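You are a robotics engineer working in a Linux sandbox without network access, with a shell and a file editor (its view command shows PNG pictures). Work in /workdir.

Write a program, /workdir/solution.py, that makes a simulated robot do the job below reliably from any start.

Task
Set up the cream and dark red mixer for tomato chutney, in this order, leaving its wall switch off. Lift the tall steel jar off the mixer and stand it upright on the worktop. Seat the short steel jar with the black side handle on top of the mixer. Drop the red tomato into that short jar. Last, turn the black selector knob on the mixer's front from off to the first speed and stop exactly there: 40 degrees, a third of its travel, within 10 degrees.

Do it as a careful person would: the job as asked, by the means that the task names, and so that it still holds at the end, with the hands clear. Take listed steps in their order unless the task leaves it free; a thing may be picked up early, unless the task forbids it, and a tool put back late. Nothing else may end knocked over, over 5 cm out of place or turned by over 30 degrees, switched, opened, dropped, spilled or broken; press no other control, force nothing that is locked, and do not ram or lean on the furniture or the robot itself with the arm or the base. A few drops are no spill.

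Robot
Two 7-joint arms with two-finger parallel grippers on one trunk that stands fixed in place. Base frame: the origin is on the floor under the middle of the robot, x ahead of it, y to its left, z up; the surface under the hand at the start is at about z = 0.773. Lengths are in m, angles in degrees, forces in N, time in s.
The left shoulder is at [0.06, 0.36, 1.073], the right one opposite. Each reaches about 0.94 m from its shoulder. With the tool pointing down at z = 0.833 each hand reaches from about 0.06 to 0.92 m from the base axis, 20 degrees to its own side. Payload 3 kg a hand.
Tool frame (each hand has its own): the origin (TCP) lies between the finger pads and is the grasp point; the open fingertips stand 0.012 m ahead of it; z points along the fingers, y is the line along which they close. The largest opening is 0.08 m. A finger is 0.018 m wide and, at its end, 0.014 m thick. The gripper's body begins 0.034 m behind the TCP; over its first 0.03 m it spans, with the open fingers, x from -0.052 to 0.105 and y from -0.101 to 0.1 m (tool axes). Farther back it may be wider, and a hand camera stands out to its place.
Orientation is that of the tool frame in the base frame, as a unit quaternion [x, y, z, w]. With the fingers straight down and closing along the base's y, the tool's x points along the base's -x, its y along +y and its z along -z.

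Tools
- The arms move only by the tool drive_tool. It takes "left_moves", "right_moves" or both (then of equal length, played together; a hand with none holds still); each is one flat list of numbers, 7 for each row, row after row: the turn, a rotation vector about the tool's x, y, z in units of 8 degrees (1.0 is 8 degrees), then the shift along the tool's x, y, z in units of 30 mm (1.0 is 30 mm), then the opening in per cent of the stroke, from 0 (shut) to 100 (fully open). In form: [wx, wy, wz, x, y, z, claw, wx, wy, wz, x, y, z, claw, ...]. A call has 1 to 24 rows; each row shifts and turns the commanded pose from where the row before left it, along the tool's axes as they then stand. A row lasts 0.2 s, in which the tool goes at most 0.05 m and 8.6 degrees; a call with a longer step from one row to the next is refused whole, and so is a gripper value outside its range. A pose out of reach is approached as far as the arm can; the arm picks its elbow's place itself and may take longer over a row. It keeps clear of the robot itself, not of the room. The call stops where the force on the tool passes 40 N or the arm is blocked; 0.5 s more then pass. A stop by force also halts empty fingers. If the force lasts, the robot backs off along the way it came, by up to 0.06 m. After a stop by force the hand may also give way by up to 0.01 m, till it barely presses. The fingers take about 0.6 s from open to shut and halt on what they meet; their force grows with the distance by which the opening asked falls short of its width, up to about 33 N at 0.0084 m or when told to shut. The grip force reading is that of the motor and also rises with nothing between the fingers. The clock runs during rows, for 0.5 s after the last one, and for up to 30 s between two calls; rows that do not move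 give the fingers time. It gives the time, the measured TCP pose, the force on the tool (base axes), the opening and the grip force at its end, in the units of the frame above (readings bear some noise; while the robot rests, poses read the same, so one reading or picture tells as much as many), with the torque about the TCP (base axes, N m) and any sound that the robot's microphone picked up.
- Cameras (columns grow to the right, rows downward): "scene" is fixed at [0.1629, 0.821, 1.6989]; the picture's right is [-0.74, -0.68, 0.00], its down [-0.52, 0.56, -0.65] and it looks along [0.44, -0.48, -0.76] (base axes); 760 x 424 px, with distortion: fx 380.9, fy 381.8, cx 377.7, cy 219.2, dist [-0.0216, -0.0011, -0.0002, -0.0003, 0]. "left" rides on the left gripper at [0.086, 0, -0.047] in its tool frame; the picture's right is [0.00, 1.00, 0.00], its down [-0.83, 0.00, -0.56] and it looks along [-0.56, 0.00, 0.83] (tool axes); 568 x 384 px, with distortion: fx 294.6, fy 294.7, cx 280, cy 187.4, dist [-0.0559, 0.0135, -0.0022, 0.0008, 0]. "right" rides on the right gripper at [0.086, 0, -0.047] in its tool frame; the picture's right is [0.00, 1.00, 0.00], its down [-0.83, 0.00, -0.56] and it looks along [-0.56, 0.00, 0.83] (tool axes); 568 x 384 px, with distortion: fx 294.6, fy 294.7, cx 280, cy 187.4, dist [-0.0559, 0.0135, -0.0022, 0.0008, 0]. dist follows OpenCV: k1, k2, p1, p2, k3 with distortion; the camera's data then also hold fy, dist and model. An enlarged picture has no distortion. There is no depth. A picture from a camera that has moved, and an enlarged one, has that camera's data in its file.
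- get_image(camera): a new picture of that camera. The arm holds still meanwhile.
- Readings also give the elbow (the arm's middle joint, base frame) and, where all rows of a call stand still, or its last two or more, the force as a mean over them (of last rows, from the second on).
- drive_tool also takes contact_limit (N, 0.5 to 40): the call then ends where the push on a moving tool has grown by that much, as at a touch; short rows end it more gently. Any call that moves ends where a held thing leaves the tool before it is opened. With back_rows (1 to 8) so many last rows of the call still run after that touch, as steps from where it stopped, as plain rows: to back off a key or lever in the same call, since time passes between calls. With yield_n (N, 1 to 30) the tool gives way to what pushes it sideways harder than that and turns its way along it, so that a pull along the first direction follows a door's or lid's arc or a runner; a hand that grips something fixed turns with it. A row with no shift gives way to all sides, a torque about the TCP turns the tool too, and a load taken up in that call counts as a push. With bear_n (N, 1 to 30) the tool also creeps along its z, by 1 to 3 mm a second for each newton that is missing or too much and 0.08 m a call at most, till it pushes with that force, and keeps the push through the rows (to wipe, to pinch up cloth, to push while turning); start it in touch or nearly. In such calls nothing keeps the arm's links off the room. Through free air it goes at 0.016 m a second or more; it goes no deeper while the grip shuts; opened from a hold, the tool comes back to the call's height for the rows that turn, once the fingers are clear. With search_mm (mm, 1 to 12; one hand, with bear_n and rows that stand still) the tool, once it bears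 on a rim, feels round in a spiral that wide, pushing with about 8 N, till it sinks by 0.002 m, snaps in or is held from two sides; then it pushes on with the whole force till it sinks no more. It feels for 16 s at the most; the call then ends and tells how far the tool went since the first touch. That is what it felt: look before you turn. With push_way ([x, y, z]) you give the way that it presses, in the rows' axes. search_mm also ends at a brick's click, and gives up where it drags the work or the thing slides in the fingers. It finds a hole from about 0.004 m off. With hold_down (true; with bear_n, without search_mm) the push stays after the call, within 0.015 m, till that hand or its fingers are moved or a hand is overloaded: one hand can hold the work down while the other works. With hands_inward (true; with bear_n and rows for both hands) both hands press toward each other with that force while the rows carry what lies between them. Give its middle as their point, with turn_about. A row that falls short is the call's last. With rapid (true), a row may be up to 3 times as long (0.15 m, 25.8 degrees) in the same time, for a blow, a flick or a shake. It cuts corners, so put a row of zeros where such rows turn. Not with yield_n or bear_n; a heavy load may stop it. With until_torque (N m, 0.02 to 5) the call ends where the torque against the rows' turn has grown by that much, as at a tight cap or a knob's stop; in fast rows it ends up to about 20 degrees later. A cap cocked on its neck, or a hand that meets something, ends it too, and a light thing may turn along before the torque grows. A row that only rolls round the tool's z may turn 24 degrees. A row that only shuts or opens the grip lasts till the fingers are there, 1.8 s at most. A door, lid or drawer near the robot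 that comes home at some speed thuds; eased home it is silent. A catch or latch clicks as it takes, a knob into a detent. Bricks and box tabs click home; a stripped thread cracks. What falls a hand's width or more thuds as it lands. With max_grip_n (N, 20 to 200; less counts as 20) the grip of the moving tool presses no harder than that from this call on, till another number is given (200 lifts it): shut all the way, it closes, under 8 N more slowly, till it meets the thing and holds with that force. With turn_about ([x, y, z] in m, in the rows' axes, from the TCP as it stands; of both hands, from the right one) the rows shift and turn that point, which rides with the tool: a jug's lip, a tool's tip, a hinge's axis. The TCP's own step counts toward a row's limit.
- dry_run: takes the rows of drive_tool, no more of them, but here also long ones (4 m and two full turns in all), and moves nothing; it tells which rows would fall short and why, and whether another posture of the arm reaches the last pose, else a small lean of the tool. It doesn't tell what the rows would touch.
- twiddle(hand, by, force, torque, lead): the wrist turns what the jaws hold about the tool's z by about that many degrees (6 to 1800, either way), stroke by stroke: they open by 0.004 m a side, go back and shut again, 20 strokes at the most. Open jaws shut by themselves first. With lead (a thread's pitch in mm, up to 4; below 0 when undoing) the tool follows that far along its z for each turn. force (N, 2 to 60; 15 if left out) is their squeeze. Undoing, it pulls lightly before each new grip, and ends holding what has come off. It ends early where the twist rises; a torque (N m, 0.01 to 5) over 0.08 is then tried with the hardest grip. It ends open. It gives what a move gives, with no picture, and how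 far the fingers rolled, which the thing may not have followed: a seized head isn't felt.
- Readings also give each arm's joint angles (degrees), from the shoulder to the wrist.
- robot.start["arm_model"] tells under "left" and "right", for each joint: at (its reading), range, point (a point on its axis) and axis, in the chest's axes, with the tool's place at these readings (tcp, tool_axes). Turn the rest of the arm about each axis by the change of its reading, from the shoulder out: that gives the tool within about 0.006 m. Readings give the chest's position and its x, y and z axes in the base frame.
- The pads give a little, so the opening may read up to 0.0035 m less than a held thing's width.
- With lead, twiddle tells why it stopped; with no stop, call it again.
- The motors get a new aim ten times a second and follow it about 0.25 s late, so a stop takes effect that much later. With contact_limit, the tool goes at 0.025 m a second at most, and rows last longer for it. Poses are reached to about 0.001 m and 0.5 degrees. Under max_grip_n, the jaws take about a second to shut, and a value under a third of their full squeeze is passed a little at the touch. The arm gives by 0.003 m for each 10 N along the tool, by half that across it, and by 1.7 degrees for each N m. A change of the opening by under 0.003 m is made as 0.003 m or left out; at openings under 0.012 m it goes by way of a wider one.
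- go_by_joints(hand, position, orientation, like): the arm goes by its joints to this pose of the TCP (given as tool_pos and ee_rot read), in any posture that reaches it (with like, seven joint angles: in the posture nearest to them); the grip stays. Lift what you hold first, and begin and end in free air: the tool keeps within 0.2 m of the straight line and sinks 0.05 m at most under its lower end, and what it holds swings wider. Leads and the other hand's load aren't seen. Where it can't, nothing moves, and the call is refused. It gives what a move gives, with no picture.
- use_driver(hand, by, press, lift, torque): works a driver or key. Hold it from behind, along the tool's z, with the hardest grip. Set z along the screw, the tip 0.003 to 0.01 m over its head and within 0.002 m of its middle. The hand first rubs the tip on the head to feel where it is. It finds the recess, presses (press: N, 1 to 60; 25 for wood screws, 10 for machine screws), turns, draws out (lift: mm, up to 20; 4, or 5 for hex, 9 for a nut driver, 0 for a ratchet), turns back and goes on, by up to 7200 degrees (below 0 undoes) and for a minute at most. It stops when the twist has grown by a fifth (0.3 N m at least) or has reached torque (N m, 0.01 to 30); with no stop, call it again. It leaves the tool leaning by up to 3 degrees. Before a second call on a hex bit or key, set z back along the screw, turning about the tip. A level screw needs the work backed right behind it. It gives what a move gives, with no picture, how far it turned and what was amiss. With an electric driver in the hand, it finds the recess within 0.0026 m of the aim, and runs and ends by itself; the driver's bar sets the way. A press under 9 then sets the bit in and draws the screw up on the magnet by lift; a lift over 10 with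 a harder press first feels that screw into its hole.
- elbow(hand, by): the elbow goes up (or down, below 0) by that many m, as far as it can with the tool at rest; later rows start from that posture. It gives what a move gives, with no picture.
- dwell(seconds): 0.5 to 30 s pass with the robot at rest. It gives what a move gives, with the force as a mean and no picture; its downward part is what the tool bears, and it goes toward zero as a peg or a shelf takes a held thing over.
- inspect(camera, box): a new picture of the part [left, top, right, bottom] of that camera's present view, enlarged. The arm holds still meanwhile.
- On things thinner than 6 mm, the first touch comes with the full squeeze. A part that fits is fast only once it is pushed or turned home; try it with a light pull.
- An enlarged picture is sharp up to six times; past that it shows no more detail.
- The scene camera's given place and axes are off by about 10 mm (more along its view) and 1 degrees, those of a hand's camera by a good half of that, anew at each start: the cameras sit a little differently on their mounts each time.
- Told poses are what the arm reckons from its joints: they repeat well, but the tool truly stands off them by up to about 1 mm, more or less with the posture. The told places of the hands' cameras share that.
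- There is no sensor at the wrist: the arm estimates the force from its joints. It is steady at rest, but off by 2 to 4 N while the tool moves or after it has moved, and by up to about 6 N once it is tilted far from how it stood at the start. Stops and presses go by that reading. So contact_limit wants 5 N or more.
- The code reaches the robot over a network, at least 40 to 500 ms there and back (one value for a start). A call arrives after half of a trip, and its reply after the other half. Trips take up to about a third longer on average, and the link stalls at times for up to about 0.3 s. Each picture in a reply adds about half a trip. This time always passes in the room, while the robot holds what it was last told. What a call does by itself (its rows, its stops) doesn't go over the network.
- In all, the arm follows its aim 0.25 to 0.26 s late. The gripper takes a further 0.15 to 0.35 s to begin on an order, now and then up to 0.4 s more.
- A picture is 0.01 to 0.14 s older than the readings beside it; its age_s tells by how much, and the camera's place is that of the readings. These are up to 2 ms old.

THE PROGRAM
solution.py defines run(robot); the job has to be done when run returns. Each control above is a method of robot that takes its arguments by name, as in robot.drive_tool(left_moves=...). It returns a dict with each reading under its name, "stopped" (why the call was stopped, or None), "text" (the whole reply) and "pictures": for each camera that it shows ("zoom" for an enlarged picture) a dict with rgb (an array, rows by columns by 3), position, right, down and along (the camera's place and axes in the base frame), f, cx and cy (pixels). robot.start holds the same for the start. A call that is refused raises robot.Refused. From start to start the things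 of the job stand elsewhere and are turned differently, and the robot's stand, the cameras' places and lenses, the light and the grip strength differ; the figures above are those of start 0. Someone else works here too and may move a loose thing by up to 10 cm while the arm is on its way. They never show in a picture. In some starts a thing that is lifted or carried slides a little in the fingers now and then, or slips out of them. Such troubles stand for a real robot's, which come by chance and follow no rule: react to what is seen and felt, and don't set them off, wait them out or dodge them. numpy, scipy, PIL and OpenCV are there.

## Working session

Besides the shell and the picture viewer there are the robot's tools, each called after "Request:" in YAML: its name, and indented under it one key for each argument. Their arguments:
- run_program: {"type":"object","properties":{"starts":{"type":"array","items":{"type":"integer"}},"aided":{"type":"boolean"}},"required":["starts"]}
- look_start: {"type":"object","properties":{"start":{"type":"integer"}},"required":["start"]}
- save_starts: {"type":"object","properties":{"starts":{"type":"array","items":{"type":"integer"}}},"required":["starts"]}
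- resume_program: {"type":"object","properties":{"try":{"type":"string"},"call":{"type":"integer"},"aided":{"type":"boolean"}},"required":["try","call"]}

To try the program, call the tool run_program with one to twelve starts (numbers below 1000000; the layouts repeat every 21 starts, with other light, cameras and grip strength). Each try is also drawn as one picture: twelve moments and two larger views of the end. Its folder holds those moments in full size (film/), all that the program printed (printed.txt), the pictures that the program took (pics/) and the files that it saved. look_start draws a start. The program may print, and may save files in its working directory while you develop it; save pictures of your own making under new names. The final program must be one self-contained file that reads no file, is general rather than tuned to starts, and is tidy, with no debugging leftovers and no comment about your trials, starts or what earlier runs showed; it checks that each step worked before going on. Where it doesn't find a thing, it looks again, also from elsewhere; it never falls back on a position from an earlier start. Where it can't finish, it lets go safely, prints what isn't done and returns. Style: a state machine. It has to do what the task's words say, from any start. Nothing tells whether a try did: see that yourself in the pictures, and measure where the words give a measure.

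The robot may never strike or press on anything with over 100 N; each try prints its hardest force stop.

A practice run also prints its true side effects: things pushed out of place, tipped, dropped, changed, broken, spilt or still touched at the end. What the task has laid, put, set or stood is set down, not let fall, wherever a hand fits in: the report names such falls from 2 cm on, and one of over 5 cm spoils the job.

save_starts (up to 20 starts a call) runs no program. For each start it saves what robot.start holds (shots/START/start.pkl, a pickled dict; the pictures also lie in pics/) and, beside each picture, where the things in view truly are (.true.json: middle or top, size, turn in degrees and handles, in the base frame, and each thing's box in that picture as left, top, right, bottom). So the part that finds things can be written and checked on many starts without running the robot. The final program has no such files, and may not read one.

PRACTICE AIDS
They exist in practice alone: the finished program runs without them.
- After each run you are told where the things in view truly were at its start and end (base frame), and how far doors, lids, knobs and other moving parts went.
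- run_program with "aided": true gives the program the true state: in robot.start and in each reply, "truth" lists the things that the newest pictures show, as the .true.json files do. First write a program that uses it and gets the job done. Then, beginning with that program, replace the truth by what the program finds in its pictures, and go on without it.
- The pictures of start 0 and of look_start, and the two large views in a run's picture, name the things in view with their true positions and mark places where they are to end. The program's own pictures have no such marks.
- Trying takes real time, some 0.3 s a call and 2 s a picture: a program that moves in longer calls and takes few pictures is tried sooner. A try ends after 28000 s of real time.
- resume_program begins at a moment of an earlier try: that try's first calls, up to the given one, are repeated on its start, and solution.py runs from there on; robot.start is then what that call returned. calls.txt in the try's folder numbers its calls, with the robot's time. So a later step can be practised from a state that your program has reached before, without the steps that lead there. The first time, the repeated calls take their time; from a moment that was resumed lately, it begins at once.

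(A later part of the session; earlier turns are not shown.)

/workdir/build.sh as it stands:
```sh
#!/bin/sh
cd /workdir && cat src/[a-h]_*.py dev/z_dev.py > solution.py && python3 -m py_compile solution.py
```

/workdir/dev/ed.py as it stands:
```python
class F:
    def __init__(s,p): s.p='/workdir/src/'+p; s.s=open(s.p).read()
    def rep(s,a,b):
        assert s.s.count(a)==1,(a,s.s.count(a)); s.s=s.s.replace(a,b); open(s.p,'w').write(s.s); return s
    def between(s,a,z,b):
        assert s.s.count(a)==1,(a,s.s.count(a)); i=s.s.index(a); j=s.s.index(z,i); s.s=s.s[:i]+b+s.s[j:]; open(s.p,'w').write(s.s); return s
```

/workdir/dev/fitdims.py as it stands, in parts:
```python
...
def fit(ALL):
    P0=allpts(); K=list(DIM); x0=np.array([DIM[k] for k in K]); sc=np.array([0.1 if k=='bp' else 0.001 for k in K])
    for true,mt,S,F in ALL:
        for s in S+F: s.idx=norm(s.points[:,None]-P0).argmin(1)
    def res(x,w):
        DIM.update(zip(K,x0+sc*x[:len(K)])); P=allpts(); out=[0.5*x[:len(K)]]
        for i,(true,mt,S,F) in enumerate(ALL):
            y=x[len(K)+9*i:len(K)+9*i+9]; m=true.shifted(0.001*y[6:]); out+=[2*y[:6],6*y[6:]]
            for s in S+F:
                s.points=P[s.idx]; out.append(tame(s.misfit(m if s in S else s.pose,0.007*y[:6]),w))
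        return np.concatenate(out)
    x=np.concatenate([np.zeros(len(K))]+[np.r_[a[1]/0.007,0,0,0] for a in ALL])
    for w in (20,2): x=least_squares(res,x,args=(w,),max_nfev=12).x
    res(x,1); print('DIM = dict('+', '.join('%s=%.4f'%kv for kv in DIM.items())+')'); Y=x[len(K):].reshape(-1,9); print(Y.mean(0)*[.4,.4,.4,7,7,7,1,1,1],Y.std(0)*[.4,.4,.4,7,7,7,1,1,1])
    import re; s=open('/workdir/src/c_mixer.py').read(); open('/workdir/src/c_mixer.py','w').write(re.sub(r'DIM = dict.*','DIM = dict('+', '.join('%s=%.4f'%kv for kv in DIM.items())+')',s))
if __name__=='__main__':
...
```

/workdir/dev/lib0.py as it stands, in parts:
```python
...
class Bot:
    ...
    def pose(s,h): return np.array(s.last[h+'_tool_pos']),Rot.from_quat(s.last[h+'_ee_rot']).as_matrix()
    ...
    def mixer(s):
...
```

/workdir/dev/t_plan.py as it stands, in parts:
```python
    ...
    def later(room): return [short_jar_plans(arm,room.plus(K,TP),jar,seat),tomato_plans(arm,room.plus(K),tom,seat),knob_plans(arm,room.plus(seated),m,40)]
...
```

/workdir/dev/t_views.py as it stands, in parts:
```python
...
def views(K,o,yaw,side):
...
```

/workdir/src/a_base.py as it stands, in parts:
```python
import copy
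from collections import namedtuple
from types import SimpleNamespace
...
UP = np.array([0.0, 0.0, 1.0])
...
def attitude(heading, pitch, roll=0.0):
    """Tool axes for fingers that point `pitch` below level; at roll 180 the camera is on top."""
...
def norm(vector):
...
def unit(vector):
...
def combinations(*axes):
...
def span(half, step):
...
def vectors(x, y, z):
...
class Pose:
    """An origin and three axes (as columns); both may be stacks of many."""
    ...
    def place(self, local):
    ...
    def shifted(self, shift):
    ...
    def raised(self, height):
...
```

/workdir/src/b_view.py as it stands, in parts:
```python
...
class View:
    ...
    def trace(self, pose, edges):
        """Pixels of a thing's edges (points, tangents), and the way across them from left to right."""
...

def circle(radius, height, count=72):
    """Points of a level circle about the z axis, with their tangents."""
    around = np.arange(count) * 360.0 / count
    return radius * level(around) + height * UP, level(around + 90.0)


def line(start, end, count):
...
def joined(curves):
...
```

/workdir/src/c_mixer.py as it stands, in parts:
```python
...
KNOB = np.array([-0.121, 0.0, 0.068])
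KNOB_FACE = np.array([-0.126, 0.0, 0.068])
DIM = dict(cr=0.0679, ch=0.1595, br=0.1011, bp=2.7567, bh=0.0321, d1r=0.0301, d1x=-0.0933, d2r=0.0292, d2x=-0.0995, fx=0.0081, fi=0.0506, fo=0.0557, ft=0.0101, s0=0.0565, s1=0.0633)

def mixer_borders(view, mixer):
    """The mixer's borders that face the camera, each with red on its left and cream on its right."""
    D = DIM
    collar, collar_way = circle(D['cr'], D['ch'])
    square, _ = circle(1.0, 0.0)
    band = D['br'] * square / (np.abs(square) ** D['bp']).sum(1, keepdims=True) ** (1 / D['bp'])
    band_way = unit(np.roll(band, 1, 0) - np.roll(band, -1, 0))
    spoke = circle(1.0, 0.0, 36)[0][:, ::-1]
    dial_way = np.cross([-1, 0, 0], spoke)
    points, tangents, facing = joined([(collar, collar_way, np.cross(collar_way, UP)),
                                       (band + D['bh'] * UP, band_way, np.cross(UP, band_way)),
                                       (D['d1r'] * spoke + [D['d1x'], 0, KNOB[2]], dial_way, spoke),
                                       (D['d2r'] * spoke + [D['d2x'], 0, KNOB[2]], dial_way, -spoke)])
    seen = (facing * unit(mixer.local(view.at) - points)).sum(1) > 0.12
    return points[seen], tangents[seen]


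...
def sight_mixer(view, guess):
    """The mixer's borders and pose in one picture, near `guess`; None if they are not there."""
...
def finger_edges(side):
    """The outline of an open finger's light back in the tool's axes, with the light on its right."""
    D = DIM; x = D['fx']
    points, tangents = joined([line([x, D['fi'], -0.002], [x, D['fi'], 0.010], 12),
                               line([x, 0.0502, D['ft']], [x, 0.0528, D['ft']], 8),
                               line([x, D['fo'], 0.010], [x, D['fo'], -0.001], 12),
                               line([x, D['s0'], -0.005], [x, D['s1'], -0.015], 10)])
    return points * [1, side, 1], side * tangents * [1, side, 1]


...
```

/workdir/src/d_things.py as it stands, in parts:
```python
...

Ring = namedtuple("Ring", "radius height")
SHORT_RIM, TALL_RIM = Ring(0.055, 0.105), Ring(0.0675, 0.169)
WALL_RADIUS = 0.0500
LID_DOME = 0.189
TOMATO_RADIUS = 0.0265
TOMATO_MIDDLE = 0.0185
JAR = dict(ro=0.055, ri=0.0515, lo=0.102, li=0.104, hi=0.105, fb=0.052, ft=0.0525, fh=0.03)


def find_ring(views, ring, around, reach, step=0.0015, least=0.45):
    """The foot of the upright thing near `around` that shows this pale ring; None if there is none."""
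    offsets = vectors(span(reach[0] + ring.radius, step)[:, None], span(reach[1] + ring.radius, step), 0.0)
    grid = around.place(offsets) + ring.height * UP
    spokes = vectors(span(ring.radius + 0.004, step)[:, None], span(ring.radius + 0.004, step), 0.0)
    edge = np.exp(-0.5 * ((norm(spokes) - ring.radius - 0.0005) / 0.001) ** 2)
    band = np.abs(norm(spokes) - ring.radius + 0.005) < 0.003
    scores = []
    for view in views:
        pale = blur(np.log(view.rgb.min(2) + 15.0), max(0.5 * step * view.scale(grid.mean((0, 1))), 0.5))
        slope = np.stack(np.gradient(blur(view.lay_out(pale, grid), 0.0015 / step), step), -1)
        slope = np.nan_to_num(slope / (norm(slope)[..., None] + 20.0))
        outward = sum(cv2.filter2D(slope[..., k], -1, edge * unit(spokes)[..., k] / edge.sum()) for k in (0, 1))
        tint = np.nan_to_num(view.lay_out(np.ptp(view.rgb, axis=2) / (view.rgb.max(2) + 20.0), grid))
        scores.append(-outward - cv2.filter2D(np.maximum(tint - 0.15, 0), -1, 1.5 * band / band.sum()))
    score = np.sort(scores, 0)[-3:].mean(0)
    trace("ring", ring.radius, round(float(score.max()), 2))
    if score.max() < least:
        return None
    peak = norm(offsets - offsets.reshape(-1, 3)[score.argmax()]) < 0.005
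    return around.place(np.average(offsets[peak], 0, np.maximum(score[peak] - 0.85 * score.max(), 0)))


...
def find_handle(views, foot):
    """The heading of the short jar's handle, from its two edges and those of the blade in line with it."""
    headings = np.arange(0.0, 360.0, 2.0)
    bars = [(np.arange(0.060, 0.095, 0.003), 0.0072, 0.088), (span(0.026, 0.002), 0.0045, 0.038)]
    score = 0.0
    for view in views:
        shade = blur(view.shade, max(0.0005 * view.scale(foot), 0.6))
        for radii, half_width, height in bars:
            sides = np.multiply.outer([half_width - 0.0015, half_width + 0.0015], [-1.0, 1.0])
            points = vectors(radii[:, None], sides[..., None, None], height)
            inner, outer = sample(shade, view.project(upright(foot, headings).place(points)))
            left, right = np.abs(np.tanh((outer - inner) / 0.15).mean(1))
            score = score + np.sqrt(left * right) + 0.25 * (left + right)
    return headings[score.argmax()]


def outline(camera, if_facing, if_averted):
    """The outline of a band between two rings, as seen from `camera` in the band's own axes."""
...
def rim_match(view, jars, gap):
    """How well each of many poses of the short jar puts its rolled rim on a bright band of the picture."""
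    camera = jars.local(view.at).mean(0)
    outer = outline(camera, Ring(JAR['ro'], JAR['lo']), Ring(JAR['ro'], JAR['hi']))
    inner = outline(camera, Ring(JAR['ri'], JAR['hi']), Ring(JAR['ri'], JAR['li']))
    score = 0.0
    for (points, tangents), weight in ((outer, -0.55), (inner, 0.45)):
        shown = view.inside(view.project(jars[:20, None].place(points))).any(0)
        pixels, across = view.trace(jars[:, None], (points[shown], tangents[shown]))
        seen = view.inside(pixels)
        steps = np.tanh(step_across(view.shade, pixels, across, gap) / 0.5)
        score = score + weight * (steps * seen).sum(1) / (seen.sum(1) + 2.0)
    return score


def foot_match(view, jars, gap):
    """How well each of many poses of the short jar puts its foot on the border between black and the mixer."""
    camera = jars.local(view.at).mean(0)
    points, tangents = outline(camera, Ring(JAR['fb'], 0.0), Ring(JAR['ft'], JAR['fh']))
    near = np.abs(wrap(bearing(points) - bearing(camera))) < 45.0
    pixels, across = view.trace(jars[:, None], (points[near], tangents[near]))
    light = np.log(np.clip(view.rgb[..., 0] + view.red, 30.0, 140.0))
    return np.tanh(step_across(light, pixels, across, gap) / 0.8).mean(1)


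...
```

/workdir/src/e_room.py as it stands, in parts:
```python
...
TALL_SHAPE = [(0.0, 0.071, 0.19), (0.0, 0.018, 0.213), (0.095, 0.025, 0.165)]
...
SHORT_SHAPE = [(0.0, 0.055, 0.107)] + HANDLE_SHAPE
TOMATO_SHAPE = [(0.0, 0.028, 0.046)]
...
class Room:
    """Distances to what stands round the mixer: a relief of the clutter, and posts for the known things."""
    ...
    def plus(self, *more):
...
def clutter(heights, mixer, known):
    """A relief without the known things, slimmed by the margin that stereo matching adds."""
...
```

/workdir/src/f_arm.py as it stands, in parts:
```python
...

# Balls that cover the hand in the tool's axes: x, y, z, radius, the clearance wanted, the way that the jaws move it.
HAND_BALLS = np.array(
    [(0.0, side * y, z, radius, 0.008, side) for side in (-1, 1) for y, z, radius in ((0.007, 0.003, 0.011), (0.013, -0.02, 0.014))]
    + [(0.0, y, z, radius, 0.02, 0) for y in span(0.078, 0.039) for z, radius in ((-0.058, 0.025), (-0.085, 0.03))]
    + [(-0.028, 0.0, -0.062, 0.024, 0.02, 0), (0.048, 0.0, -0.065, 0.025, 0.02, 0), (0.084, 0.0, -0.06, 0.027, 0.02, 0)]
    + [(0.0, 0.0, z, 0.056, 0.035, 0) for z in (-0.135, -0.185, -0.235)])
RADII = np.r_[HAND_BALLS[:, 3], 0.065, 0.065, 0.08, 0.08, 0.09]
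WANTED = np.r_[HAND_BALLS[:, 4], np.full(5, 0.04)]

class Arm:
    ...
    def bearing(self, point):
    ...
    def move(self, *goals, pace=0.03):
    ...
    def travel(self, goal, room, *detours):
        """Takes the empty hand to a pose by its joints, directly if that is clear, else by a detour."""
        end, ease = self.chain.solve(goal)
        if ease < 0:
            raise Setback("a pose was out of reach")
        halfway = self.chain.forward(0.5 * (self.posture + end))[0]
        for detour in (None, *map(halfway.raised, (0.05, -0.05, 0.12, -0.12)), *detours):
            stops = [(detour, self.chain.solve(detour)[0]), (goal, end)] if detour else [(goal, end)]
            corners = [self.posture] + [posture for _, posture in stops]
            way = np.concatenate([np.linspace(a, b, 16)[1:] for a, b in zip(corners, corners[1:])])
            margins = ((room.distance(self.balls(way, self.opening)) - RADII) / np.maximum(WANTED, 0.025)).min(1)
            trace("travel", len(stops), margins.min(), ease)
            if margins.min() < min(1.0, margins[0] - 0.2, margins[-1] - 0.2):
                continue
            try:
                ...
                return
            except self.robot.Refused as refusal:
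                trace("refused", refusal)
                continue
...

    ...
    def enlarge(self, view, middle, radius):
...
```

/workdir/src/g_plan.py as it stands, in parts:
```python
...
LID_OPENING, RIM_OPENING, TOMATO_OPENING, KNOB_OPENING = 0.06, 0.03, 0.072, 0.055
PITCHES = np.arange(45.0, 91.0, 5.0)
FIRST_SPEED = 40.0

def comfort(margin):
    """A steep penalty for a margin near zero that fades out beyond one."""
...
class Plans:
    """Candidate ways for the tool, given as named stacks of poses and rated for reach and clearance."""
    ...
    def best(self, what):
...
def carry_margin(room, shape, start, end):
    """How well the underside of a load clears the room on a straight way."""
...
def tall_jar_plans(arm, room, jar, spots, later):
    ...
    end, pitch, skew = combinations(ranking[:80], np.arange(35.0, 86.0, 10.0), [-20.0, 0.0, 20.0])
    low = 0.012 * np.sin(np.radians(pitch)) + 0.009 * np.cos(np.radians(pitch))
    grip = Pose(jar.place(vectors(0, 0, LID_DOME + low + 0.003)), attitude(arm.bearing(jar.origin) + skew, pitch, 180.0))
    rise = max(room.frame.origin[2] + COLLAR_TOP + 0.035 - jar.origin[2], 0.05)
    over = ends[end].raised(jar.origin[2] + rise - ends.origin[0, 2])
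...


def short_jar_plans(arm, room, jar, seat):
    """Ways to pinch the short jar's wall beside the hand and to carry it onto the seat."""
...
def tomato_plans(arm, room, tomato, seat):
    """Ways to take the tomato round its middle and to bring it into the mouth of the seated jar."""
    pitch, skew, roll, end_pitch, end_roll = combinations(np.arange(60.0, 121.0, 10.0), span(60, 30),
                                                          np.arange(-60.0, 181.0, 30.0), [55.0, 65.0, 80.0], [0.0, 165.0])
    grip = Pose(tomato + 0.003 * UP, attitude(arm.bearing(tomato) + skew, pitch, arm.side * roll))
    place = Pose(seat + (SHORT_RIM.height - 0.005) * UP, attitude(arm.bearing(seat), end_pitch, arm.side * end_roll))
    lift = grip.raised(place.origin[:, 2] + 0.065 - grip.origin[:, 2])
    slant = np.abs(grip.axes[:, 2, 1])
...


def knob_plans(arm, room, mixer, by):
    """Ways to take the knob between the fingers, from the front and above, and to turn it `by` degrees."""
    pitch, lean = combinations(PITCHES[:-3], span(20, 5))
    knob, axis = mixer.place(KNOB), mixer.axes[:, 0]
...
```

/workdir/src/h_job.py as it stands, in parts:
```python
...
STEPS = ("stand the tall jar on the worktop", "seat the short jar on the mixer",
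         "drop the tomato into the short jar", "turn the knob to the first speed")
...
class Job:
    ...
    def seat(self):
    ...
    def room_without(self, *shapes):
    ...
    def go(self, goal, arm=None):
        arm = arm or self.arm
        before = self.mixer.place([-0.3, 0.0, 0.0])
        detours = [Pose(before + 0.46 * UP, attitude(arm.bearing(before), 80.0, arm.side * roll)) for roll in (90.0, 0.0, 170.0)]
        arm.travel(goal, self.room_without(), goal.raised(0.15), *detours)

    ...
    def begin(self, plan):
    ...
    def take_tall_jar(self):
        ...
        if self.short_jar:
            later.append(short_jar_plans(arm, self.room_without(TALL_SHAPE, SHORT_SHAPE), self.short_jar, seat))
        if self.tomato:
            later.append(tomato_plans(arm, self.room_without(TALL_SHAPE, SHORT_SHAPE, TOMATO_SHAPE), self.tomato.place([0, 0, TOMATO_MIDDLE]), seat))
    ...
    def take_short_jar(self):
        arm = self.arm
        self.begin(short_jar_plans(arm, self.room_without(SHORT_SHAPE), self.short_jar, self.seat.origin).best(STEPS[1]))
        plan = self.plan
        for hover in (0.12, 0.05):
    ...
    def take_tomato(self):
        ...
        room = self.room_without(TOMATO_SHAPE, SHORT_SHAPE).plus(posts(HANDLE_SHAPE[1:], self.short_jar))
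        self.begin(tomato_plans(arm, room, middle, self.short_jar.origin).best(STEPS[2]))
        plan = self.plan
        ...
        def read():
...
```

Request:
run_program:
  starts: [10,18,20,0,1,2]
  aided: true

```text
start 10: the program ran to its end; ended at 324 s after 176 calls; force stops 0; side effects: none; picture: runs/046_start10/film.png
truly, at the start (base frame, m): tall mixer jar middle [0.812, -0.318, 1.013], turned -3.0 degrees; main worktop top [0.636, 0.493, 0.768], turned -3.0 degrees; small mixer jar middle [0.358, -0.208, 0.82], turned -91.0 degrees; mixer jar seat top [0.788, -0.317, 0.928], turned -3.0 degrees; ripe tomato middle [0.492, -0.09, 0.786], turned 86.0 degrees; mixer speed knob middle [0.676, -0.31, 0.836], turned to 0.0 degrees (shut 0.0, open 120.0); tall mixer jar lid middle [0.788, -0.317, 1.119], turned -3.0 degrees; pressure cooker lid middle [0.511, -0.648, 1.063], turned 147.0 degrees; kadhi ladle middle [0.937, 0.115, 1.242], turned -93.0 degrees; flour sieve middle [0.943, 0.232, 1.298], turned -93.0 degrees; puri press lid middle [0.633, 0.166, 0.892], turned to 110.0 degrees (shut 0.0, open 110.0); pressure cooker middle [0.521, -0.654, 0.965], turned 147.0 degrees; bhaji masher middle [0.948, 0.349, 1.251], turned -93.0 degrees; mixer grinder middle [0.788, -0.317, 0.859], turned -93.0 degrees; brass pestle middle [0.696, -0.011, 0.855], turned -3.0 degrees
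truly, at the end (base frame, m): tall mixer jar middle [0.38, 0.042, 0.853], turned 45.0 degrees; main worktop top [0.636, 0.493, 0.768], turned -3.0 degrees; small mixer jar middle [0.809, -0.331, 0.98], turned -37.0 degrees; mixer jar seat top [0.788, -0.317, 0.928], turned -3.0 degrees; ripe tomato middle [0.809, -0.31, 0.981], turned 73.0 degrees; mixer speed knob middle [0.676, -0.311, 0.836], turned to 39.9 degrees (shut 0.0, open 120.0); mixer grinder middle [0.788, -0.317, 0.859], turned -93.0 degrees; peppercorn cup middle [0.749, -0.134, 0.806], turned 2.0 degrees; mixer grinder plug middle [0.937, -0.466, 0.943], turned -93.0 degrees; pressure cooker lid middle [0.511, -0.648, 1.063], turned 147.0 degrees; mixer wall switch middle [0.927, -0.546, 0.947], turned to -11.0 degrees (shut -11.0, open 11.0); brass pestle middle [0.696, -0.011, 0.855], turned -3.0 degrees; pressure cooker middle [0.521, -0.654, 0.965], turned 147.0 degrees; mixer grinder cord middle [0.921, -0.421, 0.804]; brass mortar middle [0.588, 0.025, 0.811], turned -3.0 degrees
truly, parts that move: mixer speed knob turns from 0 (shut) to 120 (open) degrees: 0 at the start, 0 to 39.9 on the way, 39.9 at the end; puri press lid turns from 0 (shut) to 110 (open) degrees: 110 at the start, 110 to 110 on the way, 110 at the end; mixer wall switch turns from -11 (shut) to 11 (open) degrees: -11 at the start, -11 to -11 on the way, -11 at the end; coconut scraper crank turns from 0 (shut) to 360 (open) degrees: -0.4 at the start, -0.4 to -0.4 on the way, -0.4 at the end; mixer coupler turns from 0 (shut) to 360 (open) degrees: -0 at the start, -0 to -0 on the way, -0 at the end

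start 18: the program ran to its end; ended at 433 s after 211 calls; force stops 0; side effects: none; picture: runs/046_start18/film.png
truly, at the start (base frame, m): tall mixer jar middle [0.873, -0.141, 1.028], turned -1.0 degrees; main worktop top [0.666, 0.663, 0.783], turned -1.0 degrees; small mixer jar middle [0.634, -0.101, 0.835], turned 63.0 degrees; mixer jar seat top [0.849, -0.141, 0.943], turned -1.0 degrees; ripe tomato middle [0.432, 0.193, 0.801], turned -68.0 degrees; mixer speed knob middle [0.737, -0.138, 0.851], turned to 0.0 degrees (shut 0.0, open 120.0); tall mixer jar lid middle [0.849, -0.141, 1.134], turned -1.0 degrees; puri press lid middle [0.676, 0.336, 0.907], turned to 110.0 degrees (shut 0.0, open 110.0); pressure cooker lid middle [0.584, -0.482, 1.078], turned 149.0 degrees; brass mortar middle [0.636, 0.194, 0.826], turned -1.0 degrees; brass pestle middle [0.745, 0.161, 0.87], turned -1.0 degrees; pressure cooker middle [0.595, -0.488, 0.98], turned 149.0 degrees; small mixer jar lid middle [0.46, 0.368, 0.804], turned -1.0 degrees; peeled chikoo middle [0.76, 0.297, 0.806], turned -4.0 degrees
truly, at the end (base frame, m): tall mixer jar middle [0.414, 0.054, 0.868], turned 19.0 degrees; main worktop top [0.666, 0.663, 0.783], turned -1.0 degrees; small mixer jar middle [0.857, -0.12, 0.995], turned 69.0 degrees; mixer jar seat top [0.849, -0.141, 0.943], turned -1.0 degrees; ripe tomato middle [0.866, -0.151, 0.997], turned 168.0 degrees; mixer speed knob middle [0.737, -0.139, 0.851], turned to 39.9 degrees (shut 0.0, open 120.0); mixer grinder middle [0.849, -0.141, 0.874], turned -91.0 degrees; peppercorn cup middle [0.804, 0.04, 0.821], turned 4.0 degrees; mixer grinder plug middle [1.004, -0.284, 0.958], turned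 -91.0 degrees; tall mixer jar lid middle [0.391, 0.047, 0.974], turned 19.0 degrees; brass pestle middle [0.745, 0.161, 0.87], turned -1.0 degrees; mixer wall switch middle [0.996, -0.364, 0.962], turned to -11.0 degrees (shut -11.0, open 11.0); mixer grinder cord middle [0.986, -0.24, 0.819]; brass mortar middle [0.636, 0.194, 0.826], turned -1.0 degrees
truly, parts that move: mixer speed knob turns from 0 (shut) to 120 (open) degrees: 0 at the start, 0 to 39.9 on the way, 39.9 at the end; puri press lid turns from 0 (shut) to 110 (open) degrees: 110 at the start, 110 to 110 on the way, 110 at the end; mixer wall switch turns from -11 (shut) to 11 (open) degrees: -11 at the start, -11 to -11 on the way, -11 at the end; coconut scraper crank turns from 0 (shut) to 360 (open) degrees: -0.4 at the start, -0.4 to -0.4 on the way, -0.4 at the end; top ladle drawer slides from 0 (shut) to 430 (open) mm: 62 at the start, 62 to 62 on the way, 62 at the end; mixer coupler turns from 0 (shut) to 360 (open) degrees: 0 at the start, 0 to 0 on the way, 0 at the end
Setback in take_short_jar: the short jar is no longer where it was

start 20: the program ran to its end; ended at 400 s after 172 calls; force stops 0; side effects: none; picture: runs/046_start20/film.png
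truly, at the start (base frame, m): tall mixer jar middle [0.86, -0.006, 1.028], turned 5.0 degrees; main worktop top [0.568, 0.772, 0.783], turned 5.0 degrees; small mixer jar middle [0.506, -0.073, 0.836], turned -150.0 degrees; ripe tomato middle [0.59, 0.175, 0.801], turned -38.0 degrees; mixer speed knob middle [0.725, -0.018, 0.851], turned to 0.0 degrees (shut 0.0, open 120.0); pressure cooker lid middle [0.61, -0.375, 1.079], turned 155.0 degrees; tall mixer jar lid middle [0.836, -0.008, 1.135], turned 5.0 degrees; puri press lid middle [0.613, 0.447, 0.907], turned to 110.0 degrees (shut 0.0, open 110.0); pressure cooker middle [0.621, -0.38, 0.98], turned 155.0 degrees; brass mortar middle [0.588, 0.302, 0.826], turned 5.0 degrees; brass pestle middle [0.701, 0.281, 0.871], turned 5.0 degrees; small mixer jar lid middle [0.394, 0.456, 0.804], turned 5.0 degrees
truly, at the end (base frame, m): tall mixer jar middle [0.364, 0.288, 0.868], turned 45.0 degrees; main worktop top [0.568, 0.772, 0.783], turned 5.0 degrees; small mixer jar middle [0.834, -0.032, 0.996], turned -94.0 degrees; ripe tomato middle [0.852, -0.011, 0.996], turned -73.0 degrees; mixer speed knob middle [0.725, -0.018, 0.851], turned to 39.9 degrees (shut 0.0, open 120.0); mixer grinder middle [0.836, -0.008, 0.874], turned -85.0 degrees; peppercorn cup middle [0.772, 0.167, 0.821], turned 10.0 degrees; mixer grinder plug middle [1.005, -0.134, 0.958], turned -85.0 degrees; pressure cooker lid middle [0.61, -0.375, 1.079], turned 155.0 degrees; brass pestle middle [0.701, 0.281, 0.871], turned 5.0 degrees; mixer wall switch middle [1.006, -0.214, 0.963], turned to -11.0 degrees (shut -11.0, open 11.0); pressure cooker middle [0.621, -0.38, 0.98], turned 155.0 degrees; mixer grinder cord middle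 [0.983, -0.092, 0.819]; brass mortar middle [0.588, 0.302, 0.826], turned 5.0 degrees
truly, parts that move: mixer speed knob turns from 0 (shut) to 120 (open) degrees: 0 at the start, 0 to 39.9 on the way, 39.9 at the end; puri press lid turns from 0 (shut) to 110 (open) degrees: 110 at the start, 110 to 110 on the way, 110 at the end; mixer wall switch turns from -11 (shut) to 11 (open) degrees: -11 at the start, -11 to -11 on the way, -11 at the end; mixer coupler turns from 0 (shut) to 360 (open) degrees: -0 at the start, -0 to -0 on the way, -0 at the end; coconut scraper crank turns from 0 (shut) to 360 (open) degrees: -0.4 at the start, -0.4 to -0.4 on the way, -0.4 at the end

start 0: the program ran to its end; ended at 378 s after 188 calls; force stops 0; side effects: none; picture: runs/046_start0/film.png
truly, at the start (base frame, m): tall mixer jar middle [0.861, -0.07, 1.018], turned 7.0 degrees; main worktop top [0.545, 0.698, 0.773], turned 7.0 degrees; small mixer jar middle [0.64, -0.106, 0.826], turned 91.0 degrees; ripe tomato middle [0.448, 0.106, 0.791], turned -83.0 degrees; mixer speed knob middle [0.726, -0.086, 0.841], turned to 0.0 degrees (shut 0.0, open 120.0); kadhi ladle middle [0.908, 0.379, 1.248], turned -83.0 degrees; tall mixer jar lid middle [0.837, -0.073, 1.125], turned 7.0 degrees; flour sieve middle [0.893, 0.495, 1.303], turned -83.0 degrees; pressure cooker lid middle [0.622, -0.447, 1.069], turned 157.0 degrees; puri press lid middle [0.6, 0.375, 0.897], turned to 110.0 degrees (shut 0.0, open 110.0); brass pestle middle [0.692, 0.212, 0.861], turned 7.0 degrees; coconut scraper crank middle [0.878, 0.314, 0.913], turned to -0.4 degrees (shut 0.0, open 360.0); pressure cooker middle [0.633, -0.452, 0.97], turned 157.0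 degrees; bhaji masher middle [0.878, 0.611, 1.256], turned -83.0 degrees; brass mortar middle [0.58, 0.229, 0.816], turned 7.0 degrees; peeled chikoo middle [0.688, 0.349, 0.796], turned 4.0 degrees
truly, at the end (base frame, m): tall mixer jar middle [0.358, 0.202, 0.858], turned 34.0 degrees; main worktop top [0.545, 0.698, 0.773], turned 7.0 degrees; small mixer jar middle [0.822, -0.059, 0.986], turned 137.0 degrees; mixer speed knob middle [0.726, -0.086, 0.841], turned to 40.9 degrees (shut 0.0, open 120.0); mixer grinder middle [0.837, -0.073, 0.864], turned -83.0 degrees; peppercorn cup middle [0.767, 0.1, 0.811], turned 12.0 degrees; mixer grinder plug middle [1.01, -0.193, 0.948], turned -83.0 degrees; pressure cooker lid middle [0.622, -0.447, 1.069], turned 157.0 degrees; brass pestle middle [0.692, 0.212, 0.861], turned 7.0 degrees; mixer wall switch middle [1.013, -0.273, 0.952], turned to -11.0 degrees (shut -11.0, open 11.0); pressure cooker middle [0.633, -0.452, 0.97], turned 157.0 degrees; mixer grinder cord middle [0.986, -0.152, 0.809]; brass mortar middle [0.58, 0.229, 0.816], turned 7.0 degrees
truly, parts that move: mixer speed knob turns from 0 (shut) to 120 (open) degrees: 0 at the start, 0 to 40.9 on the way, 40.9 at the end; puri press lid turns from 0 (shut) to 110 (open) degrees: 110 at the start, 110 to 110 on the way, 110 at the end; coconut scraper crank turns from 0 (shut) to 360 (open) degrees: -0.4 at the start, -0.4 to -0.4 on the way, -0.4 at the end; mixer wall switch turns from -11 (shut) to 11 (open) degrees: -11 at the start, -11 to -11 on the way, -11 at the end; mixer coupler turns from 0 (shut) to 360 (open) degrees: -0 at the start, -0 to -0 on the way, -0 at the end; top ladle drawer slides from 0 (shut) to 430 (open)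 mm: 31.4 at the start, 31.4 to 31.4 on the way, 31.4 at the end; large burner knob turns from 0 (shut) to 160 (open) degrees: 0 at the start, 0 to 0 on the way, 0 at the end

start 1: the program ran to its end; ended at 346 s after 192 calls; force stops 0; side effects: none; picture: runs/046_start1/film.png
truly, at the start (base frame, m): tall mixer jar middle [0.841, -0.077, 1.015], turned -3.0 degrees; main worktop top [0.663, 0.735, 0.77], turned -3.0 degrees; small mixer jar middle [0.481, 0.034, 0.822], turned 24.0 degrees; mixer jar seat top [0.817, -0.075, 0.929], turned -3.0 degrees; ripe tomato middle [0.407, -0.101, 0.788], turned 14.0 degrees; mixer speed knob middle [0.705, -0.069, 0.837], turned to 0.0 degrees (shut 0.0, open 120.0); tall mixer jar lid middle [0.817, -0.075, 1.121], turned -3.0 degrees; pressure cooker lid middle [0.541, -0.407, 1.065], turned 147.0 degrees; pressure cooker middle [0.551, -0.413, 0.967], turned 147.0 degrees; puri press lid middle [0.661, 0.407, 0.893], turned to 110.0 degrees (shut 0.0, open 110.0); mixer grinder middle [0.817, -0.075, 0.86], turned -93.0 degrees; kadhi ladle middle [0.965, 0.357, 1.244], turned -93.0 degrees
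truly, at the end (base frame, m): tall mixer jar middle [0.412, 0.281, 0.855], turned 38.0 degrees; main worktop top [0.663, 0.735, 0.77], turned -3.0 degrees; small mixer jar middle [0.832, -0.058, 0.982], turned 53.0 degrees; mixer jar seat top [0.816, -0.076, 0.929], turned -3.0 degrees; ripe tomato middle [0.834, -0.086, 0.982], turned 49.0 degrees; mixer speed knob middle [0.705, -0.07, 0.837], turned to 40.7 degrees (shut 0.0, open 120.0); mixer grinder middle [0.816, -0.076, 0.86], turned -93.0 degrees; peppercorn cup middle [0.778, 0.107, 0.807], turned 2.0 degrees; mixer grinder plug middle [0.967, -0.224, 0.944], turned -93.0 degrees; pressure cooker lid middle [0.541, -0.407, 1.065], turned 147.0 degrees; brass pestle middle [0.724, 0.23, 0.857], turned -3.0 degrees; mixer wall switch middle [0.956, -0.304, 0.949], turned to -11.0 degrees (shut -11.0, open 11.0); pressure cooker middle [0.551, -0.413, 0.967], turned 147.0 degrees; mixer grinder cord middle [0.95, -0.179, 0.805]; brass mortar middle [0.616, 0.267, 0.812], turned -3.0 degrees
truly, parts that move: mixer speed knob turns from 0 (shut) to 120 (open) degrees: 0 at the start, 0 to 40.7 on the way, 40.7 at the end; puri press lid turns from 0 (shut) to 110 (open) degrees: 110 at the start, 110 to 110 on the way, 110 at the end; mixer wall switch turns from -11 (shut) to 11 (open) degrees: -11 at the start, -11 to -11 on the way, -11 at the end; mixer coupler turns from 0 (shut) to 360 (open) degrees: -0 at the start, -0 to -0 on the way, -0 at the end; top ladle drawer slides from 0 (shut) to 430 (open) mm: 0 at the start, 0 to 0 on the way, 0 at the end; middle ladle drawer slides from 0 (shut) to 430 (open) mm: 48 at the start, 48 to 48 on the way, 48 at the end; coconut scraper crank turns from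 0 (shut) to 360 (open) degrees: -0.4 at the start, -0.4 to -0.4 on the way, -0.4 at the end; large burner knob turns from 0 (shut) to 160 (open) degrees: 0 at the start, 0 to 0 on the way, 0 at the end

start 2: the program ran to its end; ended at 405 s after 215 calls; force stops 0; side effects: none; picture: runs/046_start2/film.png
truly, at the start (base frame, m): tall mixer jar middle [0.797, -0.192, 1.029], turned -4.0 degrees; main worktop top [0.635, 0.623, 0.784], turned -4.0 degrees; small mixer jar middle [0.416, 0.118, 0.837], turned -129.0 degrees; mixer jar seat top [0.772, -0.19, 0.944], turned -4.0 degrees; ripe tomato middle [0.482, -0.121, 0.802], turned -58.0 degrees; mixer speed knob middle [0.661, -0.181, 0.852], turned to 0.0 degrees (shut 0.0, open 120.0); tall mixer jar lid middle [0.772, -0.19, 1.136], turned -4.0 degrees; pressure cooker lid middle [0.489, -0.515, 1.08], turned 146.0 degrees; puri press lid middle [0.627, 0.296, 0.908], turned to 110.0 degrees (shut 0.0, open 110.0); pressure cooker middle [0.499, -0.522, 0.981], turned 146.0 degrees; mixer grinder plug middle [0.919, -0.342, 0.959], turned -94.0 degrees; kadhi ladle middle [0.929, 0.239, 1.259], turned -94.0 degrees; mixer grinder middle [0.772, -0.19, 0.875], turned -94.0 degrees; mixer wall switch middle [0.907, -0.421, 0.963], turned to -11.0 degrees (shut -11.0, open 11.0); brass pestle middle [0.686, 0.118, 0.872], turned -4.0 degrees; brass mortar middle [0.579, 0.156, 0.827], turned -4.0 degrees
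truly, at the end (base frame, m): tall mixer jar middle [0.383, -0.031, 0.869], turned 14.0 degrees; main worktop top [0.635, 0.623, 0.784], turned -4.0 degrees; small mixer jar middle [0.766, -0.21, 0.997], turned -115.0 degrees; mixer jar seat top [0.772, -0.19, 0.944], turned -4.0 degrees; ripe tomato middle [0.794, -0.193, 0.995], turned -61.0 degrees; mixer speed knob middle [0.661, -0.182, 0.852], turned to 40.1 degrees (shut 0.0, open 120.0); mixer grinder middle [0.772, -0.19, 0.875], turned -94.0 degrees; tall mixer jar lid middle [0.359, -0.037, 0.976], turned 14.0 degrees; peppercorn cup middle [0.737, -0.007, 0.822], turned 1.0 degrees; mixer grinder plug middle [0.919, -0.342, 0.959], turned -94.0 degrees; pressure cooker lid middle [0.489, -0.515, 1.08], turned 146.0 degrees; brass pestle middle [0.686, 0.118, 0.872], turned -4.0 degrees; mixer wall switch middle [0.907, -0.421, 0.963], turned to -11.0 degrees (shut -11.0, open 11.0); pressure cooker middle [0.499, -0.522, 0.981], turned 146.0 degrees; mixer grinder cord middle [0.904, -0.297, 0.82]; brass mortar middle [0.579, 0.156, 0.827], turned -4.0 degrees
truly, parts that move: mixer speed knob turns from 0 (shut) to 120 (open) degrees: 0 at the start, 0 to 40.1 on the way, 40.1 at the end; puri press lid turns from 0 (shut) to 110 (open) degrees: 110 at the start, 110 to 110 on the way, 110 at the end; mixer wall switch turns from -11 (shut) to 11 (open) degrees: -11 at the start, -11 to -11 on the way, -11 at the end; coconut scraper crank turns from 0 (shut) to 360 (open) degrees: -0.4 at the start, -0.4 to -0.4 on the way, -0.4 at the end; top ladle drawer slides from 0 (shut) to 430 (open) mm: 0 at the start, 0 to 0 on the way, 0 at the end; mixer coupler turns from 0 (shut) to 360 (open) degrees: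 -0 at the start, -0 to -0 on the way, -0 at the end; middle ladle drawer slides from 0 (shut) to 430 (open) mm: 0 at the start, 0 to 0 on the way, 0 at the end
Setback in take_short_jar: the short jar is no longer where it was
```

```bash
cd /workdir/dev && cat > /tmp/e.py <<'EOF'
from ed import F
F('a_base.py').rep('''import copy
from collections''','''"""Sets up the mixer for tomato chutney.

A state machine (Job) takes the tall jar off the mixer, seats the short jar, drops the tomato in and
turns the knob to the first speed, all with the arm that is nearer to the mixer. Things are found with
that arm's camera, which is calibrated against the mixer and the fingers. After each step and after each
setback the mixer and the worktop are looked at afresh, and what is seen there decides what comes next.

Lengths are in metres and angles in degrees, unless it is said otherwise.
"""

import copy
from collections''')
F('b_view.py').rep('''def circle(radius, height, count=72):''','''Ring = namedtuple("Ring", "radius height")


def circle(radius, height, count=72):''')
f=F('c_mixer.py')
f.between('DIM = dict(','    seen = (facing','''COLLAR_FOOT, PLINTH_TOP = Ring(0.0679, 0.1595), Ring(0.1011, 0.0321)
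PLINTH_SQUARENESS = 2.757
DIAL_BACK, DIAL_FRONT = Ring(0.0301, -0.0933), Ring(0.0292, -0.0995)


def mixer_borders(view, mixer):
    """The mixer's borders that face the camera, each with red on its left and cream on its right."""
    collar, collar_way = circle(*COLLAR_FOOT)
    around, _ = circle(1.0, 0.0)
    plinth = PLINTH_TOP.radius * around / np.linalg.norm(around, PLINTH_SQUARENESS, axis=1, keepdims=True)
    plinth_way = unit(np.roll(plinth, 1, 0) - np.roll(plinth, -1, 0))
    spoke = circle(1.0, 0.0, 36)[0][:, ::-1]
    dial_back, dial_front = (radius * spoke + [x, 0.0, KNOB[2]] for radius, x in (DIAL_BACK, DIAL_FRONT))
    dial_way = np.cross([-1, 0, 0], spoke)
    points, tangents, facing = joined([(collar, collar_way, np.cross(collar_way, UP)),
                                       (plinth + PLINTH_TOP.height * UP, plinth_way, np.cross(UP, plinth_way)),
                                       (dial_back, dial_way, spoke),
                                       (dial_front, dial_way, -spoke)])
''')
f.between("    D = DIM; x = D['fx']","    return points * [1, side, 1]",'''    x, inner, outer, tip = 0.0081, 0.0506, 0.0557, 0.0101
    points, tangents = joined([line([x, inner, -0.002], [x, inner, tip], 12),
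                               line([x, 0.0502, tip], [x, 0.0528, tip], 8),
                               line([x, outer, tip], [x, outer, -0.001], 12),
                               line([x, 0.0565, -0.005], [x, 0.0633, -0.015], 10)])
''')
f=F('d_things.py')
f.rep('''Ring = namedtuple("Ring", "radius height")
''','')
f.between("JAR = dict(","\n\ndef find_ring","")
f.rep('''WALL_RADIUS = 0.0500
''','''RIM_OUTSIDE = Ring(0.055, 0.102), SHORT_RIM
RIM_INSIDE = Ring(0.0515, 0.105), Ring(0.0515, 0.104)
BLACK_FOOT = Ring(0.052, 0.0), Ring(0.0525, 0.03)
WALL_RADIUS = 0.05
''')
f.between("    outer = outline(camera, Ring(JAR","        shown =",'''    score = 0.0
    for band, weight in ((RIM_OUTSIDE, -0.55), (RIM_INSIDE, 0.45)):
        points, tangents = outline(camera, *band)
''')
f.rep("outline(camera, Ring(JAR['fb'], 0.0), Ring(JAR['ft'], JAR['fh']))","outline(camera, *BLACK_FOOT)")
EOF
PYTHONPATH=. python /tmp/e.py && cd .. && cat > dev/final.py <<'EOF'
import glob,re,sys
s=''.join(open(p).read() for p in sorted(glob.glob('/workdir/src/[a-h]_*.py')))
s=s.replace(' as refusal:',':')
s=''.join(l for l in s.splitlines(True) if not l.strip().startswith('trace('))
open(sys.argv[1],'w').write(s)
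for i,l in enumerate(s.splitlines()):
    if len(l)>120: print(i+1,len(l),l)
EOF
python dev/final.py /tmp/final.py; which pyflakes flake8 pycodestyle; python -m pyflakes /tmp/final.py
```

```text
764 132     [(0.0, side * y, z, radius, 0.008, side) for side in (-1, 1) for y, z, radius in ((0.007, 0.003, 0.011), (0.013, -0.02, 0.014))]
985 121     grip = Pose(jar.place(vectors(0, 0, LID_DOME + low + 0.003)), attitude(arm.bearing(jar.origin) + skew, pitch, 180.0))
988 126     liking = liking[end] + comfort(carry_margin(room, TALL_SHAPE, jar.raised(rise), over)) + 0.002 * np.minimum(pitch - 70, 0)
995 124     pitch, skew, side, end_skew, height = combinations(PITCHES[1:-2], span(90, 15), [-1.0, 1.0], span(40, 20), [0.07, 0.12])
1014 122                                                           np.arange(-60.0, 181.0, 30.0), [55.0, 65.0, 80.0], [0.0, 165.0])
1020 124     return Plans(arm, room, TOMATO_OPENING, liking, entry=lift, grip=grip, lift=lift, over=place.raised(0.065), place=place)
1087 129         detours = [Pose(before + 0.46 * UP, attitude(arm.bearing(before), 80.0, arm.side * roll)) for roll in (90.0, 0.0, 170.0)]
1147 126             sightings.append(sight_mixer(self.arm.enlarge(views[-1], self.mixer.place([-0.05, 0.0, 0.12]), 0.10), self.mixer))
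1186 123         self.room = Room(self.mixer, clutter(heights, self.mixer, known)).plus([(self.other.pose.origin + 0.4 * UP, 0.14)])
1207 149             later.append(tomato_plans(arm, self.room_without(TALL_SHAPE, SHORT_SHAPE, TOMATO_SHAPE), self.tomato.place([0, 0, TOMATO_MIDDLE]), seat))
1230 121         self.begin(short_jar_plans(arm, self.room_without(SHORT_SHAPE), self.short_jar, self.seat.origin).best(STEPS[1]))
1237 131             plan.grip, self.short_jar = (pose.shifted(seen.origin - self.short_jar.origin) for pose in (plan.grip, self.short_jar))
1331 133             arm.move(arm.aim.raised(max(plan.lift.origin[2] - arm.aim.origin[2], 0.0)), plan.lift, plan.grip.raised(0.04), pace=0.02)which: no pyflakes in (/usr/local/sbin:/usr/local/bin:/usr/sbin:/usr/bin:/sbin:/bin)
which: no flake8 in (/usr/local/sbin:/usr/local/bin:/usr/sbin:/usr/bin:/sbin:/bin)
which: no pycodestyle in (/usr/local/sbin:/usr/local/bin:/usr/sbin:/usr/bin:/sbin:/bin)
python3.13: No module named pyflakes
```

```bash
cd /workdir/dev && cat > /tmp/e.py <<'EOF'
from ed import F
F('f_arm.py').between('''# Balls that cover the hand in the tool's axes''','''RADII =''','''# Balls that cover the hand in the tool's axes: x, y, z, radius, the clearance wanted, the way that the jaws move it.
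HAND_BALLS = np.array(
    [(0.0, side * 0.007, 0.003, 0.011, 0.008, side) for side in (-1, 1)]
    + [(0.0, side * 0.013, -0.02, 0.014, 0.008, side) for side in (-1, 1)]
    + [(0.0, y, z, radius, 0.02, 0) for y in span(0.078, 0.039) for z, radius in ((-0.058, 0.025), (-0.085, 0.03))]
    + [(-0.028, 0.0, -0.062, 0.024, 0.02, 0), (0.048, 0.0, -0.065, 0.025, 0.02, 0), (0.084, 0.0, -0.06, 0.027, 0.02, 0)]
    + [(0.0, 0.0, z, 0.056, 0.035, 0) for z in (-0.135, -0.185, -0.235)])
''')
f=F('g_plan.py')
f.rep('''    low = 0.012 * np.sin(np.radians(pitch)) + 0.009 * np.cos(np.radians(pitch))
    grip = Pose(jar.place(vectors(0, 0, LID_DOME + low + 0.003)), attitude(arm.bearing(jar.origin) + skew, pitch, 180.0))
''','''    height = LID_DOME + 0.003 + 0.012 * np.sin(np.radians(pitch)) + 0.009 * np.cos(np.radians(pitch))
    grip = Pose(jar.raised(height).origin, attitude(arm.bearing(jar.origin) + skew, pitch, 180.0))
''')
f.rep('''    liking = liking[end] + comfort(carry_margin(room, TALL_SHAPE, jar.raised(rise), over)) + 0.002 * np.minimum(pitch - 70, 0)
''','''    liking = (liking[end] + 0.002 * np.minimum(pitch - 70.0, 0.0)
              + comfort(carry_margin(room, TALL_SHAPE, jar.raised(rise), over)))
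''')
f.rep('''    pitch, skew, side, end_skew, height = combinations(PITCHES[1:-2], span(90, 15), [-1.0, 1.0], span(40, 20), [0.07, 0.12])
''','''    pitch, skew, side, end_skew, height = combinations(
        np.arange(50.0, 81.0, 5.0), span(90, 15), [-1.0, 1.0], span(40, 20), [0.07, 0.12])
''')
f.rep('''    pitch, skew, roll, end_pitch, end_roll = combinations(np.arange(60.0, 121.0, 10.0), span(60, 30),
                                                          np.arange(-60.0, 181.0, 30.0), [55.0, 65.0, 80.0], [0.0, 165.0])
    grip = Pose(tomato + 0.003 * UP, attitude(arm.bearing(tomato) + skew, pitch, arm.side * roll))
''','''    pitch, skew, roll, end_pitch, end_roll = combinations(
        np.arange(60.0, 121.0, 10.0), span(60, 30), np.arange(-60.0, 181.0, 30.0), [55.0, 65.0, 80.0], [0.0, 165.0])
    middle = tomato.origin + (TOMATO_MIDDLE + 0.003) * UP
    grip = Pose(middle, attitude(arm.bearing(middle) + skew, pitch, arm.side * roll))
''')
f.rep('''    return Plans(arm, room, TOMATO_OPENING, liking, entry=lift, grip=grip, lift=lift, over=place.raised(0.065), place=place)
''','''    return Plans(arm, room, TOMATO_OPENING, liking,
                 entry=lift, grip=grip, lift=lift, over=place.raised(0.065), place=place)
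''')
f.rep('''PITCHES = np.arange(45.0, 91.0, 5.0)
''','')
f.rep('PITCHES[:-3]','np.arange(45.0, 76.0, 5.0)')
f=F('h_job.py')
f.rep('''        before = self.mixer.place([-0.3, 0.0, 0.0])
        detours = [Pose(before + 0.46 * UP, attitude(arm.bearing(before), 80.0, arm.side * roll)) for roll in (90.0, 0.0, 170.0)]
''','''        aloft = self.mixer.place([-0.3, 0.0, 0.46])
        detours = [Pose(aloft, attitude(arm.bearing(aloft), 80.0, arm.side * roll)) for roll in (90.0, 0.0, 170.0)]
''')
f.rep('''            sightings.append(sight_mixer(self.arm.enlarge(views[-1], self.mixer.place([-0.05, 0.0, 0.12]), 0.10), self.mixer))
''','''            close_up = self.arm.enlarge(views[-1], self.mixer.place([-0.05, 0.0, 0.12]), 0.10)
            sightings.append(sight_mixer(close_up, self.mixer))
''')
f.rep('''        self.room = Room(self.mixer, clutter(heights, self.mixer, known)).plus([(self.other.pose.origin + 0.4 * UP, 0.14)])
''','''        parked_hand = [(self.other.pose.origin + 0.4 * UP, 0.14)]
        self.room = Room(self.mixer, clutter(heights, self.mixer, known)).plus(parked_hand)
''')
f.rep('''            later.append(short_jar_plans(arm, self.room_without(TALL_SHAPE, SHORT_SHAPE), self.short_jar, seat))
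''','''            room = self.room_without(TALL_SHAPE, SHORT_SHAPE)
            later.append(short_jar_plans(arm, room, self.short_jar, seat))
''')
f.rep('''            later.append(tomato_plans(arm, self.room_without(TALL_SHAPE, SHORT_SHAPE, TOMATO_SHAPE), self.tomato.place([0, 0, TOMATO_MIDDLE]), seat))
''','''            room = self.room_without(TALL_SHAPE, SHORT_SHAPE, TOMATO_SHAPE)
            later.append(tomato_plans(arm, room, self.tomato, seat))
''')
f.rep("tomato_plans(arm, room, middle, self.short_jar.origin)","tomato_plans(arm, room, self.tomato, self.short_jar.origin)")
f.rep('''        arm = self.arm
        self.begin(short_jar_plans(arm, self.room_without(SHORT_SHAPE), self.short_jar, self.seat.origin).best(STEPS[1]))
''','''        arm, room = self.arm, self.room_without(SHORT_SHAPE)
        self.begin(short_jar_plans(arm, room, self.short_jar, self.seat.origin).best(STEPS[1]))
''')
f.rep('''            plan.grip, self.short_jar = (pose.shifted(seen.origin - self.short_jar.origin) for pose in (plan.grip, self.short_jar))
''','''            shift = seen.origin - self.short_jar.origin
            plan.grip, self.short_jar = plan.grip.shifted(shift), self.short_jar.shifted(shift)
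''')
f.rep('''            arm.move(arm.aim.raised(max(plan.lift.origin[2] - arm.aim.origin[2], 0.0)), plan.lift, plan.grip.raised(0.04), pace=0.02)
''','''            aloft = arm.aim.raised(max(plan.lift.origin[2] - arm.aim.origin[2], 0.0))
            arm.move(aloft, plan.lift, plan.grip.raised(0.04), pace=0.02)
''')
EOF
PYTHONPATH=. python /tmp/e.py && cd .. && python dev/final.py /tmp/final.py && ./build.sh && python -c "import solution"; rm -f log.txt
```

```text
(no output)
```

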